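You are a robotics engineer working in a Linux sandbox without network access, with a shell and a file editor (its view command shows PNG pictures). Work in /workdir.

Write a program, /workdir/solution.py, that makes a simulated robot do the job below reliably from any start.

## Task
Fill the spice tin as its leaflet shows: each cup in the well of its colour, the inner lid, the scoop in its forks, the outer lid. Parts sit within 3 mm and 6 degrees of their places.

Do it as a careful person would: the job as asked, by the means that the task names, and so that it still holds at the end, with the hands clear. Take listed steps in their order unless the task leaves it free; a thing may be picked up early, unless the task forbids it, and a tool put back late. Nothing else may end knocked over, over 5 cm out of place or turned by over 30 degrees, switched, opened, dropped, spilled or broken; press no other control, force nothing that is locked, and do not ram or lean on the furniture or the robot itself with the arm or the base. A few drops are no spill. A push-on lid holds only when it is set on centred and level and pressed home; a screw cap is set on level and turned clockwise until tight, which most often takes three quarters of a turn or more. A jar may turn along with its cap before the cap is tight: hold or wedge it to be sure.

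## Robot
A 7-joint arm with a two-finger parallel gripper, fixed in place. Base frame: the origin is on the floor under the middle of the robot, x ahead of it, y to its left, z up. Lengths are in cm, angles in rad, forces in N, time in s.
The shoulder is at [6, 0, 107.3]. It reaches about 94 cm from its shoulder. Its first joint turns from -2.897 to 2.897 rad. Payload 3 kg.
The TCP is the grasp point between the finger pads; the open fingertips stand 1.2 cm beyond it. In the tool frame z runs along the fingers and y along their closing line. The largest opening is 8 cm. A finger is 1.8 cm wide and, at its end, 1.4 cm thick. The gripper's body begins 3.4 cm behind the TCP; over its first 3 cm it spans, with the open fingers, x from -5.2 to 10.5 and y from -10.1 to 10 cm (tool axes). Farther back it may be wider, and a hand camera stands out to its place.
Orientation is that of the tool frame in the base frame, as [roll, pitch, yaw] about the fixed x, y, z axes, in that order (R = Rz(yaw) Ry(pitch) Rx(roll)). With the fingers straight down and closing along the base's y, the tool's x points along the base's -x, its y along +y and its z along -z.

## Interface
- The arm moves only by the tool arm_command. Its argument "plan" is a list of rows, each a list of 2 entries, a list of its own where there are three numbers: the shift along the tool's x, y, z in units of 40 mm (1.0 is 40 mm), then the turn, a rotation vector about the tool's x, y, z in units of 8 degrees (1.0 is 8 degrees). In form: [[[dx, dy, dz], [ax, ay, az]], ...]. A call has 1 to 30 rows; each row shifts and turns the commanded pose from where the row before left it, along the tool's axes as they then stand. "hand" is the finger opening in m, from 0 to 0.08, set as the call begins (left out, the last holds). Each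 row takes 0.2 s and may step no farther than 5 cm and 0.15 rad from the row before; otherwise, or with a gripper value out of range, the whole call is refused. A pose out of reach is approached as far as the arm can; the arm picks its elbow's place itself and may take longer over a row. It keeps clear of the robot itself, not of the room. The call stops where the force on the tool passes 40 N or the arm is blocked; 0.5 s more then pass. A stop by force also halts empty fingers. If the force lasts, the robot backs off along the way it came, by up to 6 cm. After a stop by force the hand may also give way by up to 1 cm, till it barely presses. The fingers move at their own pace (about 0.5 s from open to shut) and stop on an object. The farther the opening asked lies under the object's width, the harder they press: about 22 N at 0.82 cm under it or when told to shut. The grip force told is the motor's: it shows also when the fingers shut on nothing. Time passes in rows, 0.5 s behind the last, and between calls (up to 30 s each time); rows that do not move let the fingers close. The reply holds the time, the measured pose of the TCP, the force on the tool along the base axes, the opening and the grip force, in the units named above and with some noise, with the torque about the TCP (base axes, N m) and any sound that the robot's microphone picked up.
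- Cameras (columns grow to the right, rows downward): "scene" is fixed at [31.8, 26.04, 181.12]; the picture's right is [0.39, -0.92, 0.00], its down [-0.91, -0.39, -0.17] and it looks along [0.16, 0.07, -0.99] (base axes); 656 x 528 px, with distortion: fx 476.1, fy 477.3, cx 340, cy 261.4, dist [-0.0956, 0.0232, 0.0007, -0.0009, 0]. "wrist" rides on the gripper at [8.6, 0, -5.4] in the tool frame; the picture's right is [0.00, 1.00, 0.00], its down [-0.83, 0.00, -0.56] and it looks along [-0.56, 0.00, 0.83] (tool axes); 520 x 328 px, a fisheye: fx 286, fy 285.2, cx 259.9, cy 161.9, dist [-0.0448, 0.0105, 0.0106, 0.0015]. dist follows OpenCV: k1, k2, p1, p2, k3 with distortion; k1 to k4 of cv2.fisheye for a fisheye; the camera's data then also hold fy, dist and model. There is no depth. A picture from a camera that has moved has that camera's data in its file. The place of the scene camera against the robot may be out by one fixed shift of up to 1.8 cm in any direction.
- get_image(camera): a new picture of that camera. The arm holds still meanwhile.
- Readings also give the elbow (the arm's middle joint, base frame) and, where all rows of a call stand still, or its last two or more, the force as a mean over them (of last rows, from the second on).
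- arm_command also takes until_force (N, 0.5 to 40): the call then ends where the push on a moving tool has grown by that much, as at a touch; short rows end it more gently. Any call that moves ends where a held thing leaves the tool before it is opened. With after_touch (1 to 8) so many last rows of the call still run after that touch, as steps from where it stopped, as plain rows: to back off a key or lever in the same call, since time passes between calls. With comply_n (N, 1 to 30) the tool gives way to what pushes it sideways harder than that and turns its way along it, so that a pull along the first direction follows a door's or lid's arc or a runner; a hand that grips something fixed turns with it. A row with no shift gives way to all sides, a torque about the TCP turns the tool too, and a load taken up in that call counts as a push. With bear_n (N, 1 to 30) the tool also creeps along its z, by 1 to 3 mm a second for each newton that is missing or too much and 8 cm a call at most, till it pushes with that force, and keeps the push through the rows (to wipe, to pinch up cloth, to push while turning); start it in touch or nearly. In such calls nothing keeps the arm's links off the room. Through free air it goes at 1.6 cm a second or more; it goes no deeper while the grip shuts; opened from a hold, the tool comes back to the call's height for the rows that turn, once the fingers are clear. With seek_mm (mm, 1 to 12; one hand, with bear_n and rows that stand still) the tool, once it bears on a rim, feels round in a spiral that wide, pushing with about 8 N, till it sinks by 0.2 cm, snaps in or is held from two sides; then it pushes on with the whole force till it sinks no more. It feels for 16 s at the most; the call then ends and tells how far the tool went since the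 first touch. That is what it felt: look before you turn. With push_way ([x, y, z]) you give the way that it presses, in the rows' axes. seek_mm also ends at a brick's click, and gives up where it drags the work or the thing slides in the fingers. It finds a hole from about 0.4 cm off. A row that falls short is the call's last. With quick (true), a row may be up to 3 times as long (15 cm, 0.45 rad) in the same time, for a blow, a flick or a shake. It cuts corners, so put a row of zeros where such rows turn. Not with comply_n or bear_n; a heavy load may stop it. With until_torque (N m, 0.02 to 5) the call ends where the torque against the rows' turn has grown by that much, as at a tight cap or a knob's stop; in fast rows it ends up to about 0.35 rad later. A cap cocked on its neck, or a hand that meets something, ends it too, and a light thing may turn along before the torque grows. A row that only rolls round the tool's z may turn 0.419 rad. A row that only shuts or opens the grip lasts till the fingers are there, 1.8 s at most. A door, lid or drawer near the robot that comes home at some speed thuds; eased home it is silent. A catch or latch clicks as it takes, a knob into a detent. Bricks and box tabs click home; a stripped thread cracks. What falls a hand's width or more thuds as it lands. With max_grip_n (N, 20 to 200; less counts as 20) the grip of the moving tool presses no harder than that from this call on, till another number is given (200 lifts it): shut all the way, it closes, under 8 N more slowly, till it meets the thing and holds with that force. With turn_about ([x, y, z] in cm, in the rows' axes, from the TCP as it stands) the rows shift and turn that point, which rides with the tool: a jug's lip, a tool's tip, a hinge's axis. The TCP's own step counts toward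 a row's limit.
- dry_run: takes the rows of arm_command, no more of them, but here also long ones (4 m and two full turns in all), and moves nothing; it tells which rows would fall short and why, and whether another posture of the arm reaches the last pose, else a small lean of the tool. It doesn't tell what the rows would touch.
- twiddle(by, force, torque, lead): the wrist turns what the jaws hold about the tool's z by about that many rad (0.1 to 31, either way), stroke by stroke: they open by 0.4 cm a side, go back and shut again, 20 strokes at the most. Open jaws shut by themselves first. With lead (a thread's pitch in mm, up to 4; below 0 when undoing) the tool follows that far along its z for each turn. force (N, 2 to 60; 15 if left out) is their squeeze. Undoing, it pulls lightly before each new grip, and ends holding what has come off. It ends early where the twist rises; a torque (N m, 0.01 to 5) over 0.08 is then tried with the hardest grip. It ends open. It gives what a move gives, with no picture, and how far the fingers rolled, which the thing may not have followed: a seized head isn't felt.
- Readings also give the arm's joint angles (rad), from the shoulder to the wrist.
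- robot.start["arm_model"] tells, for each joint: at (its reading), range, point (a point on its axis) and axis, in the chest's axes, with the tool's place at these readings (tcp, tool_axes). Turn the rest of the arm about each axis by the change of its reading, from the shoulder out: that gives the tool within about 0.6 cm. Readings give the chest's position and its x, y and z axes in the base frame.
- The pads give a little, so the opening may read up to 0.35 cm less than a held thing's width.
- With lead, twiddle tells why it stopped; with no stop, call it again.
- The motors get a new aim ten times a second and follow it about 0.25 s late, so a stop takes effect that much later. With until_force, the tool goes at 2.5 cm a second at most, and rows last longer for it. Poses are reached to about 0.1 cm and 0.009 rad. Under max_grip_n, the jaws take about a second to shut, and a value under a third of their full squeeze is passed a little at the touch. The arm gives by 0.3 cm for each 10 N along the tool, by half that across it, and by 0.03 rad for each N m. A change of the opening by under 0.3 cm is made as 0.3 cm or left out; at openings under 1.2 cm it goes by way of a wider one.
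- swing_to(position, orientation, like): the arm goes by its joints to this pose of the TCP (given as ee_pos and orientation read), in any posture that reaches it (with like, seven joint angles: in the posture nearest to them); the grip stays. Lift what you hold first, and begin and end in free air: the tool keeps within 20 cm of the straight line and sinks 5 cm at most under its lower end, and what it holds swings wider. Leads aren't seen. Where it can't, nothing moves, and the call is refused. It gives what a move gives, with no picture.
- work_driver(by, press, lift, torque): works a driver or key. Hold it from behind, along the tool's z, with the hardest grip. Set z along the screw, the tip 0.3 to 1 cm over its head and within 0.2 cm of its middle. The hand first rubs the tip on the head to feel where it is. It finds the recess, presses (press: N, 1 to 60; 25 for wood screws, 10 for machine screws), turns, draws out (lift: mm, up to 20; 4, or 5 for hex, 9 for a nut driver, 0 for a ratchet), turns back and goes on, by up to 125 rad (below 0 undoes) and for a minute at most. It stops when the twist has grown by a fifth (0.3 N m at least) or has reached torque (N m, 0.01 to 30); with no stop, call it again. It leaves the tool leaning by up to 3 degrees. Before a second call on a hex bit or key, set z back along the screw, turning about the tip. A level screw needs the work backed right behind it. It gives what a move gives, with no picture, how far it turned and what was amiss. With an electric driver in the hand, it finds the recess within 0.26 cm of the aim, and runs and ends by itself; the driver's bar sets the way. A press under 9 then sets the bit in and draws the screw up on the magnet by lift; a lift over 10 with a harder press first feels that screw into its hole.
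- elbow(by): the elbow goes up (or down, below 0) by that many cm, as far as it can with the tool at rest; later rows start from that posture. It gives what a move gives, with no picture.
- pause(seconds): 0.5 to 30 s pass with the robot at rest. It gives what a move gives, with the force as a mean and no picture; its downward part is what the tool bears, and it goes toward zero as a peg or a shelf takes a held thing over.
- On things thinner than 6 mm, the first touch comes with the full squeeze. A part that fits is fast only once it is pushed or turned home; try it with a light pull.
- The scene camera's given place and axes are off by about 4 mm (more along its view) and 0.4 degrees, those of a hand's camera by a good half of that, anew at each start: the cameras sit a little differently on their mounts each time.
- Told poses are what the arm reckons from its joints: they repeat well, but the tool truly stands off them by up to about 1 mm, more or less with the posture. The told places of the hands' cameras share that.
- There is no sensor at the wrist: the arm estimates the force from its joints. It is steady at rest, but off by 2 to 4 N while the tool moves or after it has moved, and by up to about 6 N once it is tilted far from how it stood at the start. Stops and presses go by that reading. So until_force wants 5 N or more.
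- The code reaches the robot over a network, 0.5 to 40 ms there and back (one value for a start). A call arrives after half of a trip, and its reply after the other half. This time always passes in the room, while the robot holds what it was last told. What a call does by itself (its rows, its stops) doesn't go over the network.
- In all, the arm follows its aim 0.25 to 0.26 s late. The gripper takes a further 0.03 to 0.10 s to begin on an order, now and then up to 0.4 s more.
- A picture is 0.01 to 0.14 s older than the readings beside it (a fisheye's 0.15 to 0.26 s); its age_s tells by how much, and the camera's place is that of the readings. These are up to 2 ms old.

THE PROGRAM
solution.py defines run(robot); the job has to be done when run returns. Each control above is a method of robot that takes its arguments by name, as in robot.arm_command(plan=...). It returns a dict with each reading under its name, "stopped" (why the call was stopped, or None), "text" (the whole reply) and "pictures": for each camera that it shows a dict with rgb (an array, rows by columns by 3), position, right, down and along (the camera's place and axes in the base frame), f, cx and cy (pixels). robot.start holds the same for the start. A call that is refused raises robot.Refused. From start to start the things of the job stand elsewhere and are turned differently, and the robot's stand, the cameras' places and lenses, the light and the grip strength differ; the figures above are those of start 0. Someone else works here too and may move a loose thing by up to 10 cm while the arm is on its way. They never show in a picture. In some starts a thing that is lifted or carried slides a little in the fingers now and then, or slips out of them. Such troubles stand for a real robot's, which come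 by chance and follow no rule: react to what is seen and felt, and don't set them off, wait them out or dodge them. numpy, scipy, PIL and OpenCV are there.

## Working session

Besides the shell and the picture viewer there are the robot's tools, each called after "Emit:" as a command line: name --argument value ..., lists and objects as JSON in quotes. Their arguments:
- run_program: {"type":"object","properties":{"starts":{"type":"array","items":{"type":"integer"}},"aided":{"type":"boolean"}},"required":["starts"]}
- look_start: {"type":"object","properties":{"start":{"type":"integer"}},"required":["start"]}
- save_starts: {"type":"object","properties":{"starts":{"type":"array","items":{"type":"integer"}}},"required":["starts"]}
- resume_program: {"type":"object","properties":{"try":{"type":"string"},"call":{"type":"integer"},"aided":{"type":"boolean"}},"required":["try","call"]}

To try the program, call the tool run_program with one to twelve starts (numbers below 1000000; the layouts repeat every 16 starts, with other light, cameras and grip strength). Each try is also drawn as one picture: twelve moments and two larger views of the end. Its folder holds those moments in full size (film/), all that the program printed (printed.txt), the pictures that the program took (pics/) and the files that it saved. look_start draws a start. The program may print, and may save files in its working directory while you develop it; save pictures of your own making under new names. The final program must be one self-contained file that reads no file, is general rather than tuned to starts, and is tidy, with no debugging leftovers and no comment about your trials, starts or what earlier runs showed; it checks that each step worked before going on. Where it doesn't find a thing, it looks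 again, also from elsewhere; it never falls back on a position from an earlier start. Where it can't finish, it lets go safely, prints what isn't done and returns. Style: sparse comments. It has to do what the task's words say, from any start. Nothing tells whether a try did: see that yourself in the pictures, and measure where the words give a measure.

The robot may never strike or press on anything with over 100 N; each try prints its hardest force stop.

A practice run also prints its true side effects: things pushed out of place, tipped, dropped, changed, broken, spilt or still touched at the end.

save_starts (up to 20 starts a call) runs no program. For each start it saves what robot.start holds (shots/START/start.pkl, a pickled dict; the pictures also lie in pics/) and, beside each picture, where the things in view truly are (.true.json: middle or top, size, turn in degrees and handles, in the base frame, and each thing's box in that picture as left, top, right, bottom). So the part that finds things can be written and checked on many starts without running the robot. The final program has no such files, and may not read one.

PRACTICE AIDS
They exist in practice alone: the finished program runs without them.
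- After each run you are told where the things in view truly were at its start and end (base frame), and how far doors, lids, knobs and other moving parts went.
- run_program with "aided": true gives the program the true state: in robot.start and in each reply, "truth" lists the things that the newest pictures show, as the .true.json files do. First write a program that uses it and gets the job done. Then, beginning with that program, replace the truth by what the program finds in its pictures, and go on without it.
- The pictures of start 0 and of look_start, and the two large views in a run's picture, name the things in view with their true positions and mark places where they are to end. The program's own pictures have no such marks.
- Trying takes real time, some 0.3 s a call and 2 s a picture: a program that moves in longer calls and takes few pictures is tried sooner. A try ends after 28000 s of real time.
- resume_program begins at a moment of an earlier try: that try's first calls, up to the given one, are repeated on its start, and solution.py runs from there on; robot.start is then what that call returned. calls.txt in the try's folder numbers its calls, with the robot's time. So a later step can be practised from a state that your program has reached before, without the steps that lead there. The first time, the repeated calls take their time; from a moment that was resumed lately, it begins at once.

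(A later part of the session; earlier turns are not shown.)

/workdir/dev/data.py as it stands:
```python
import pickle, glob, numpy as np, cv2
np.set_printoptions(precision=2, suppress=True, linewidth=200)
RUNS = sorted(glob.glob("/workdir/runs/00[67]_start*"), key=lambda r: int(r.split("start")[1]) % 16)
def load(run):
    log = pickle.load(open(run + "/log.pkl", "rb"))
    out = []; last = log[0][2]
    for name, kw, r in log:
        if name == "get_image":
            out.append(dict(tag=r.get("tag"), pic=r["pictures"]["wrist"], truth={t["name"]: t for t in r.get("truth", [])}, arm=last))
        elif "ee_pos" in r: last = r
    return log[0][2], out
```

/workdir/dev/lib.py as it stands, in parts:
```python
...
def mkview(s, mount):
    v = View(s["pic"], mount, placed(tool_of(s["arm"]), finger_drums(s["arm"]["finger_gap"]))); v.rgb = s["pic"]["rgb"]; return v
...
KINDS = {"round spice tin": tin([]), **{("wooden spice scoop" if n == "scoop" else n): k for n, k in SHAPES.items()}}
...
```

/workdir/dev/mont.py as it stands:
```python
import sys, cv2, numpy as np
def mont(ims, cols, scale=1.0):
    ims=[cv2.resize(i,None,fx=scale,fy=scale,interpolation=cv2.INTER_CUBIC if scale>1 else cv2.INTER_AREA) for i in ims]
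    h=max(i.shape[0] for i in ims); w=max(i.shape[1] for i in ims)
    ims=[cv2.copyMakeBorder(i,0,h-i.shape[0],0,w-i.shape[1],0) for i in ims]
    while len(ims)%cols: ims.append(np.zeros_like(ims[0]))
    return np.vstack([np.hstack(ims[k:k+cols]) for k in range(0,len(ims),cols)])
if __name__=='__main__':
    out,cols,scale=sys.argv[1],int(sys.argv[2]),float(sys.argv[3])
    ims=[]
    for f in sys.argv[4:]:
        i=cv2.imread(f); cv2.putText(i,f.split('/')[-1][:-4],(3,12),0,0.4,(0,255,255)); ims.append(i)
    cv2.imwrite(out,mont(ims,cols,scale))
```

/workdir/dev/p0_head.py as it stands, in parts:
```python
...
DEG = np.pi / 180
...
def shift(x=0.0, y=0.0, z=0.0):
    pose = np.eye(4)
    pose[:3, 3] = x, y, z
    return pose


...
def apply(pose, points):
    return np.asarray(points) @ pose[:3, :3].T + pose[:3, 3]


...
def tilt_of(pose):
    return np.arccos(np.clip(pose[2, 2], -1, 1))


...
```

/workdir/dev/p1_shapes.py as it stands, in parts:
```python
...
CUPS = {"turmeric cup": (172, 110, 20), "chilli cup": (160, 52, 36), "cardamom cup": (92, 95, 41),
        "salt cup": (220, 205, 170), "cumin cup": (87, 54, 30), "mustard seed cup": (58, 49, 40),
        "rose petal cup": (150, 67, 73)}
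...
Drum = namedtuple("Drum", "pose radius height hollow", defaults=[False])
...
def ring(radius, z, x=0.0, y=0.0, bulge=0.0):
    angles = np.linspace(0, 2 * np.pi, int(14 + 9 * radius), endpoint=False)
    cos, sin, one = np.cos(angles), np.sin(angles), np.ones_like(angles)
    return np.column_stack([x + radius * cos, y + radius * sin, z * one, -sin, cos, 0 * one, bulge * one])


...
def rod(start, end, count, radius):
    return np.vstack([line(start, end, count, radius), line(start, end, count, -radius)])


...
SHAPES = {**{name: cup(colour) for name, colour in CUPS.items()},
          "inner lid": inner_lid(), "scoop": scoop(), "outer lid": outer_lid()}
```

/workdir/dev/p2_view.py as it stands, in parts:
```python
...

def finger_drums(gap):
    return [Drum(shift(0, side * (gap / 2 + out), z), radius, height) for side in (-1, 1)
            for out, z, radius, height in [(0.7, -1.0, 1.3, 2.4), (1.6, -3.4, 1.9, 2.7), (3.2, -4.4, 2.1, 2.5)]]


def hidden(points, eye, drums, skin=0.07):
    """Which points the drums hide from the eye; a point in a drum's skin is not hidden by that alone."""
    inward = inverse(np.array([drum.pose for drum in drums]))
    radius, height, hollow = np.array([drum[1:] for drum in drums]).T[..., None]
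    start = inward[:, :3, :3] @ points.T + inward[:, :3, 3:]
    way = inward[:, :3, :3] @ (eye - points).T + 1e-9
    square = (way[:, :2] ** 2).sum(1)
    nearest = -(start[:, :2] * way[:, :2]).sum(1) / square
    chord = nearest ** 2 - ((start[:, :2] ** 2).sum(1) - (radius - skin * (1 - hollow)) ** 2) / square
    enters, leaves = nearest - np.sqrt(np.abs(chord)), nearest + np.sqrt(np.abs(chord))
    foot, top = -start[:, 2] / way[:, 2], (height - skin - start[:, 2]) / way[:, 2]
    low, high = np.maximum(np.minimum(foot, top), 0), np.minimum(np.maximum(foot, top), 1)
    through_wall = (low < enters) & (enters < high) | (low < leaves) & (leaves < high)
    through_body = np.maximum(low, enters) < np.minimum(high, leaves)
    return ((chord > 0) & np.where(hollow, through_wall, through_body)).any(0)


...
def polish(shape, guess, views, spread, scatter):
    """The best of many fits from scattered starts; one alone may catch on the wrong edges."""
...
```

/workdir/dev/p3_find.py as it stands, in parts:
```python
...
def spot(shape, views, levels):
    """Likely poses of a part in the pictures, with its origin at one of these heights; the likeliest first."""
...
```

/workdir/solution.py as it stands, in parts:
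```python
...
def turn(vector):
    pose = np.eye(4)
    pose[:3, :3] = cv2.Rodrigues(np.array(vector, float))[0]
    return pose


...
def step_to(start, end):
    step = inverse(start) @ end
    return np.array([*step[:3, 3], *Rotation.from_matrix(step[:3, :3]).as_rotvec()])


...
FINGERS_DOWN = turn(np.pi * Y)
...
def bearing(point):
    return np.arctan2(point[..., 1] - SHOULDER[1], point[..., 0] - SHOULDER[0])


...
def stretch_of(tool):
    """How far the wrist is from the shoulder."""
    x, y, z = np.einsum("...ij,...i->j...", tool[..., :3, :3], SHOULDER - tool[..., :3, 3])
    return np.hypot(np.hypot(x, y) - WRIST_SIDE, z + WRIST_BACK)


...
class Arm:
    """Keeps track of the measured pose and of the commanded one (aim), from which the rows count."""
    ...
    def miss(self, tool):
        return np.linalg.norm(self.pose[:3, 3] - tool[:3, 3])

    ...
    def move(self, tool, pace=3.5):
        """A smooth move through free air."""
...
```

View /tmp/m.png

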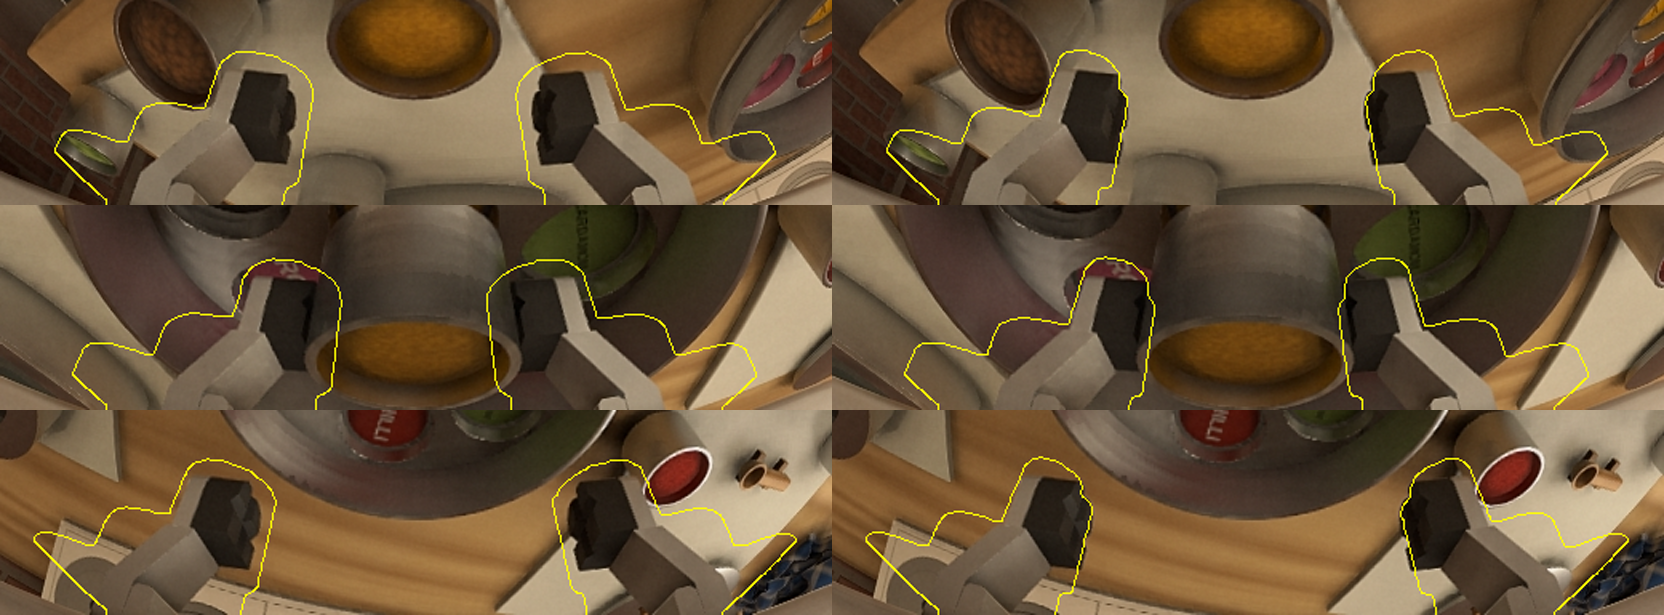

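```bash
cd /workdir/dev && cat t12.py; python - <<'E'
s=open('p2_view.py').read()
a=s.index('def finger_drums'); b=s.index('def hidden')
s=s[:a]+'''def finger_drums(gap):
    parts = [(0.5, 0.8, -1.0, 0.88, 2.3), (-0.5, 0.8, -1.0, 0.88, 2.3), (0, 1.8, -3.4, 1.7, 2.7), (0, 3.2, -4.4, 2.1, 2.5)]
    return [Drum(shift(x, side * (gap / 2 + out), z), radius, height)
            for side in (-1, 1) for x, out, z, radius, height in parts]


'''+s[b:]
open('p2_view.py','w').write(s)
E
```

```text
from lib import *
import time
M = pickle.load(open("/tmp/mounts.pkl", "rb"))
from multiprocessing import Pool
def one(r):
    st, sh = load(r); out = []
    P = {}
    for n, k in KINDS.items():
        S = [s for s in sh if s["tag"] == n][-2:]
        t = S[-1]["truth"][n]; V = [mkview(s, M[r]) for s in S]
        c = spot(k, V, [k.level]); p = confirm(k, c[0], V) if c else None
        if not c: out.append(f"{n} NOT SPOTTED")
        if p is None: out.append(f"{n} NOT CONFIRMED"); continue
        if abs(tilt_of(p) / DEG - t["tilt"]) > 3 or (k.turns > 1 and abs(wrap(yaw_of(p) - t["yaw"] * DEG)) > 2 * DEG): out.append(f"{n} tilt {tilt_of(p) / DEG:.1f} {t['tilt']} yaw {wrap(yaw_of(p) - t['yaw'] * DEG) / DEG:.1f}")
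        P[{"round spice tin": "tin", "wooden spice scoop": "scoop"}.get(n, n)] = p
    class R: start = {**st}
    j = Job(R); j.places = {n: [p] for n, p in P.items()}
    middle, *rc = CUPS
    for n in [middle, *rc[::2], *rc[1::2], "inner lid", "scoop", "outer lid"]:
        if n not in P: continue
        pose = P[n]
        if n in CUPS and tilt_of(pose) < 5 * DEG: pose = levelled(pose)
        try:
            p2, tool = plan_grasp(n, pose, j.target(n), j.obstacles(n), 0)
            hold = inverse(tool) @ p2
            w = plan_turn(n, hold, j.target(n), j.obstacles(n)); t2 = j.target(n) @ w @ inverse(hold)
            g = inverse(hold)
            out.append(f"{n[:5]} {g[0,3]:.1f},{g[2,3]:.1f} p{180 - tilt_of(g) / DEG:.0f} t{twist_of(tool) / DEG:.0f}>{twist_of(t2) / DEG:.0f}" + (" WRONGWAY" if GRIPS[n].wrong_way and abs(yaw_of(w)) > 0.01 else ""))
        except Trouble as e: out.append(f"{n} !!! {e}")
        j.done.append(n); j.places[n] = [j.target(n)]
    return r[-7:] + " " + " | ".join(out)
with Pool(2) as p: print("\n".join(p.map(one, RUNS)))
```

```bash
cd /workdir/dev && cat > t22.py <<'E'
from lib import *
M = pickle.load(open("/tmp/mounts.pkl", "rb"))
from multiprocessing import Pool
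VAR={'old':[ring(2.28, 0), ring(2.045, -0.1), ring(2.22, -3.59)],
 'flat':[ring(2.28, 0), ring(2.04, 0), ring(1.92, -3.25, bulge=0.35)],
 'flat2':[ring(2.28, 0), ring(2.04, -0.03), ring(1.92, -3.25, bulge=0.35)],
 'mid':[ring(2.28, 0), ring(2.045, -0.1), ring(1.92, -3.25, bulge=0.35)]}
def one(r):
    st, sh = load(r); out = []
    for n in CUPS:
        S = [s for s in sh if s["tag"] == n][-2:]
        t = S[-1]["truth"][n]; V = [mkview(s, M[r]) for s in S]
        c = spot(SHAPES[n], V, [SHAPES[n].level])
        if not c: print('nospot',r,n); continue
        row=[]
        for k,e in VAR.items():
            k=SHAPES[n]._replace(edges=np.vstack(e+[rod([0, 0, -3.2], [0, 0, -0.4], 5, 2.26)]))
            if e is VAR['old']: k=k._replace(drums=[Drum(shift(z=-3.55), 2.28, 3.0),k.drums[1]])
            p,sc=polish(k,c[0],V,k.spread,np.array(k.spread) * [0.1, 0.1, 0.3, 1, 1, 0.1])
            row.append([*(apply(p,[0,0,-1.8])-t['centre']),tilt_of(p)/DEG-t['tilt'],sc,t['tilt']])
        out.append(row)
    return out
with Pool(2) as p: R=np.array(sum(p.map(one, RUNS),[]))
for i,k in enumerate(VAR):
    r=R[:,i]; print(k,'mean',r.mean(0)[:5],'rms',np.sqrt((r**2).mean(0))[:4],'max',np.abs(r).max(0)[:4],'minscore',r[:,4].min().round(2), 'tilted rms', np.sqrt((r[r[:,5]>5]**2).mean(0))[:4])
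E
OMP_NUM_THREADS=1 OPENBLAS_NUM_THREADS=1 python t22.py
```

```text
old mean [-0.01  0.    0.    0.98  0.66] rms [0.05 0.05 0.05 1.39] max [0.18 0.13 0.16 4.64] minscore 0.49 tilted rms [0.06 0.05 0.06 1.23]
flat mean [-0.01  0.01 -0.04  0.92  0.65] rms [0.05 0.05 0.07 1.32] max [0.17 0.11 0.17 5.32] minscore 0.49 tilted rms [0.06 0.05 0.07 1.42]
flat2 mean [-0.01  0.   -0.03  0.92  0.66] rms [0.05 0.05 0.06 1.31] max [0.18 0.11 0.15 5.56] minscore 0.49 tilted rms [0.06 0.05 0.06 1.37]
mid mean [-0.01 -0.    0.01  0.95  0.66] rms [0.05 0.05 0.05 1.35] max [0.18 0.12 0.12 5.32] minscore 0.49 tilted rms [0.05 0.05 0.06 1.31]
```

```bash
cd /workdir/dev && sed -i 's/ring(2.045, -0.1), ring(1.92/ring(2.04, 0), ring(1.92/' p1_shapes.py && cat t14.py | head -40; cat > t23.py <<'E'
from lib import *
for r in RUNS:
    st, sh = load(r)
    T={}
    for s in sh: 
        for n,t in s['truth'].items(): T.setdefault(n,t)
    print(r[-7:], ' '.join(f"{n[:5]} r{np.hypot(T[n]['centre'][0]-6,T[n]['centre'][1]):.0f}" for n in KINDS))
E
python t23.py
```

```text
from lib import *
M = pickle.load(open("/tmp/mounts.pkl", "rb"))
n = "round spice tin"; k = KINDS[n]
for r in RUNS[:2]:
    st, sh = load(r)
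    for s in [s for s in sh if s["tag"] == n]:
        v = mkview(s, M[r]); g = tinpose(s["truth"][n])
        print([np.median(v.colours(v.project(apply(g, p))[None])[0], 0).round().astype(int).tolist() for p, c in k.patches], off_colour(k, [g @ turn(a * DEG * Z) for a in (0, 7, 60, 120, 180)], [v]))
print(CUPS.values())
start16 round r55 turme r50 chill r56 carda r66 salt  r56 cumin r54 musta r48 rose  r65 inner r77 woode r57 outer r76
start17 round r73 turme r54 chill r53 carda r61 salt  r61 cumin r82 musta r60 rose  r68 inner r78 woode r65 outer r80
start18 round r54 turme r53 chill r65 carda r62 salt  r54 cumin r58 musta r51 rose  r64 inner r78 woode r62 outer r75
start19 round r62 turme r58 chill r57 carda r64 salt  r50 cumin r52 musta r59 rose  r50 inner r84 woode r65 outer r75
_start4 round r64 turme r54 chill r54 carda r59 salt  r62 cumin r59 musta r57 rose  r49 inner r74 woode r63 outer r77
start21 round r64 turme r55 chill r53 carda r67 salt  r55 cumin r53 musta r45 rose  r44 inner r75 woode r58 outer r72
_start6 round r59 turme r59 chill r61 carda r67 salt  r66 cumin r62 musta r61 rose  r69 inner r80 woode r69 outer r89
start23 round r64 turme r49 chill r58 carda r71 salt  r47 cumin r59 musta r57 rose  r58 inner r77 woode r65 outer r76
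start24 round r51 turme r49 chill r55 carda r63 salt  r49 cumin r56 musta r44 rose  r62 inner r69 woode r55 outer r77
start25 round r56 turme r63 chill r48 carda r71 salt  r60 cumin r76 musta r44 rose  r63 inner r72 woode r61 outer r85
start10 round r62 turme r65 chill r53 carda r68 salt  r52 cumin r46 musta r56 rose  r58 inner r75 woode r65 outer r82
start27 round r51 turme r35 chill r49 carda r54 salt  r54 cumin r44 musta r39 rose  r53 inner r70 woode r56 outer r64
start28 round r75 turme r63 chill r65 carda r73 salt  r48 cumin r67 musta r56 rose  r77 inner r80 woode r64 outer r85
start29 round r56 turme r68 chill r53 carda r69 salt  r50 cumin r63 musta r73 rose  r79 inner r75 woode r59 outer r78
start30 round r62 turme r50 chill r53 carda r58 salt  r59 cumin r61 musta r46 rose  r54 inner r71 woode r60 outer r76
start15 round r49 turme r46 chill r56 carda r28 salt  r62 cumin r28 musta r46 rose  r42 inner r70 woode r61 outer r61
```

```bash
cd /workdir/dev && cat > x_reach.py <<'E'

def run(robot):
    np.set_printoptions(precision=2, suppress=True, linewidth=220)
    arm = Arm(robot)
    lid = [t for t in robot.start["truth"] if t["name"] == "outer lid"]
    b = bearing(np.array(lid[0]["centre"])) if lid else 0.3
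    def at(r, z, lean, twist=180):
        p = apply(shift(6, 0) @ turn(b * Z), [r, 0, z])
        return shift(*p) @ turn(b * Z) @ turn(-lean * DEG * Y) @ turn(twist * DEG * Z) @ FINGERS_DOWN
    arm.move(at(55, 105, 0, 0)); arm.move(at(60, 100, 0)); 
    for lean, z in [(30, 88), (40, 86), (45, 86)]:
        arm.move(at(80, z + 3, lean))
        for r in np.arange(86, 92.1, 0.5):
            t = at(r, z, lean)
            if stretch_of(t) < 69.8: continue
            try: arm.move(t, pace=1.5); ok = ""
            except Trouble as e: ok = str(e)
            print(lean, r, f"stretch {stretch_of(t):.2f} got {stretch_of(arm.pose):.2f} miss {arm.miss(t):.2f} rot {np.linalg.norm(step_to(t, arm.pose)[3:]) / DEG:.1f}", ok)
            if ok: break
    arm.move(at(70, 100, 20))
E
cat p0_*.py p4_*.py x_reach.py > ../solution.py
```

```text
(no output)
```

Emit:
run_program --starts '[6]' --aided true

```text
start 6: the program ran to its end; ended at 55 s after 27 calls; force stops 0; side effects: none; picture: runs/009_start6/film.png
truly, at the start (base frame, cm): round spice tin middle [49.6, 39.2, 76.4], turned 63.0 degrees; turmeric cup middle [60.2, 23.9, 76.6], turned -48.0 degrees; chilli cup middle [29.2, 56.4, 76.6], turned -43.0 degrees; cardamom cup middle [71.9, 14.5, 76.6], turned 71.0 degrees; salt cup middle [26.3, 63.1, 76.6], turned 156.0 degrees; cumin cup middle [65.3, 18.1, 76.6], turned -48.0 degrees; mustard seed cup middle [14.8, 60.2, 75.8], turned 176.0 degrees; rose petal cup middle [70.8, 22.9, 76.6], turned -48.0 degrees; inner lid middle [42.8, 71.1, 76.0], turned -43.0 degrees; wooden spice scoop middle [35.2, 62.5, 75.9], turned -43.0 degrees; outer lid middle [88.6, 32.4, 77.6], turned 133.0 degrees; red tiffin tin middle [5.4,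 76.4, 76.3], turned -45.0 degrees; tiffin lid middle [16.4, 72.7, 75.4], turned 135.0 degrees
truly, at the end (base frame, cm): round spice tin middle [49.6, 39.2, 76.4], turned 63.0 degrees; turmeric cup middle [60.2, 23.9, 76.6], turned -48.0 degrees; chilli cup middle [29.2, 56.4, 76.6], turned -43.0 degrees; cardamom cup middle [71.9, 14.5, 76.6], turned 71.0 degrees; salt cup middle [26.3, 63.1, 76.6], turned 156.0 degrees; cumin cup middle [65.3, 18.1, 76.6], turned -48.0 degrees; mustard seed cup middle [14.8, 60.2, 75.8], turned 176.0 degrees; rose petal cup middle [70.8, 22.9, 76.6], turned -48.0 degrees; inner lid middle [42.8, 71.1, 76.0], turned -43.0 degrees; wooden spice scoop middle [35.2, 62.5, 75.9], turned -43.0 degrees; outer lid middle [88.6, 32.4, 77.6], turned 133.0 degrees; spice board middle [74.7, 26.4, 74.4], turned -48.0 degrees
30 88.0 stretch 70.27 got 70.30 miss 0.08 rot 0.1 
30 88.5 stretch 70.76 got 70.75 miss 0.01 rot 0.1 
30 89.0 stretch 71.26 got 71.23 miss 0.09 rot 0.1 
30 89.5 stretch 71.76 got 71.76 miss 0.05 rot 0.1 
30 90.0 stretch 72.26 got 71.90 miss 0.35 rot 0.1 
30 90.5 stretch 72.76 got 71.87 miss 0.85 rot 0.2 a move fell short
40 89.0 stretch 69.84 got 69.88 miss 0.04 rot 0.3 
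40 89.5 stretch 70.33 got 70.39 miss 0.03 rot 0.3 
40 90.0 stretch 70.83 got 70.79 miss 0.04 rot 0.3 
40 90.5 stretch 71.32 got 71.32 miss 0.08 rot 0.3 
40 91.0 stretch 71.82 got 71.81 miss 0.03 rot 0.2 
40 91.5 stretch 72.31 got 71.90 miss 0.46 rot 0.2 
40 92.0 stretch 72.80 got 71.89 miss 0.94 rot 0.3 a move fell short
45 89.5 stretch 69.84 got 69.88 miss 0.04 rot 0.2 
45 90.0 stretch 70.33 got 70.35 miss 0.08 rot 0.2 
45 90.5 stretch 70.82 got 70.86 miss 0.05 rot 0.2 
45 91.0 stretch 71.31 got 71.33 miss 0.06 rot 0.3 
45 91.5 stretch 71.81 got 71.76 miss 0.05 rot 0.3 
45 92.0 stretch 72.30 got 71.84 miss 0.45 rot 0.3
```

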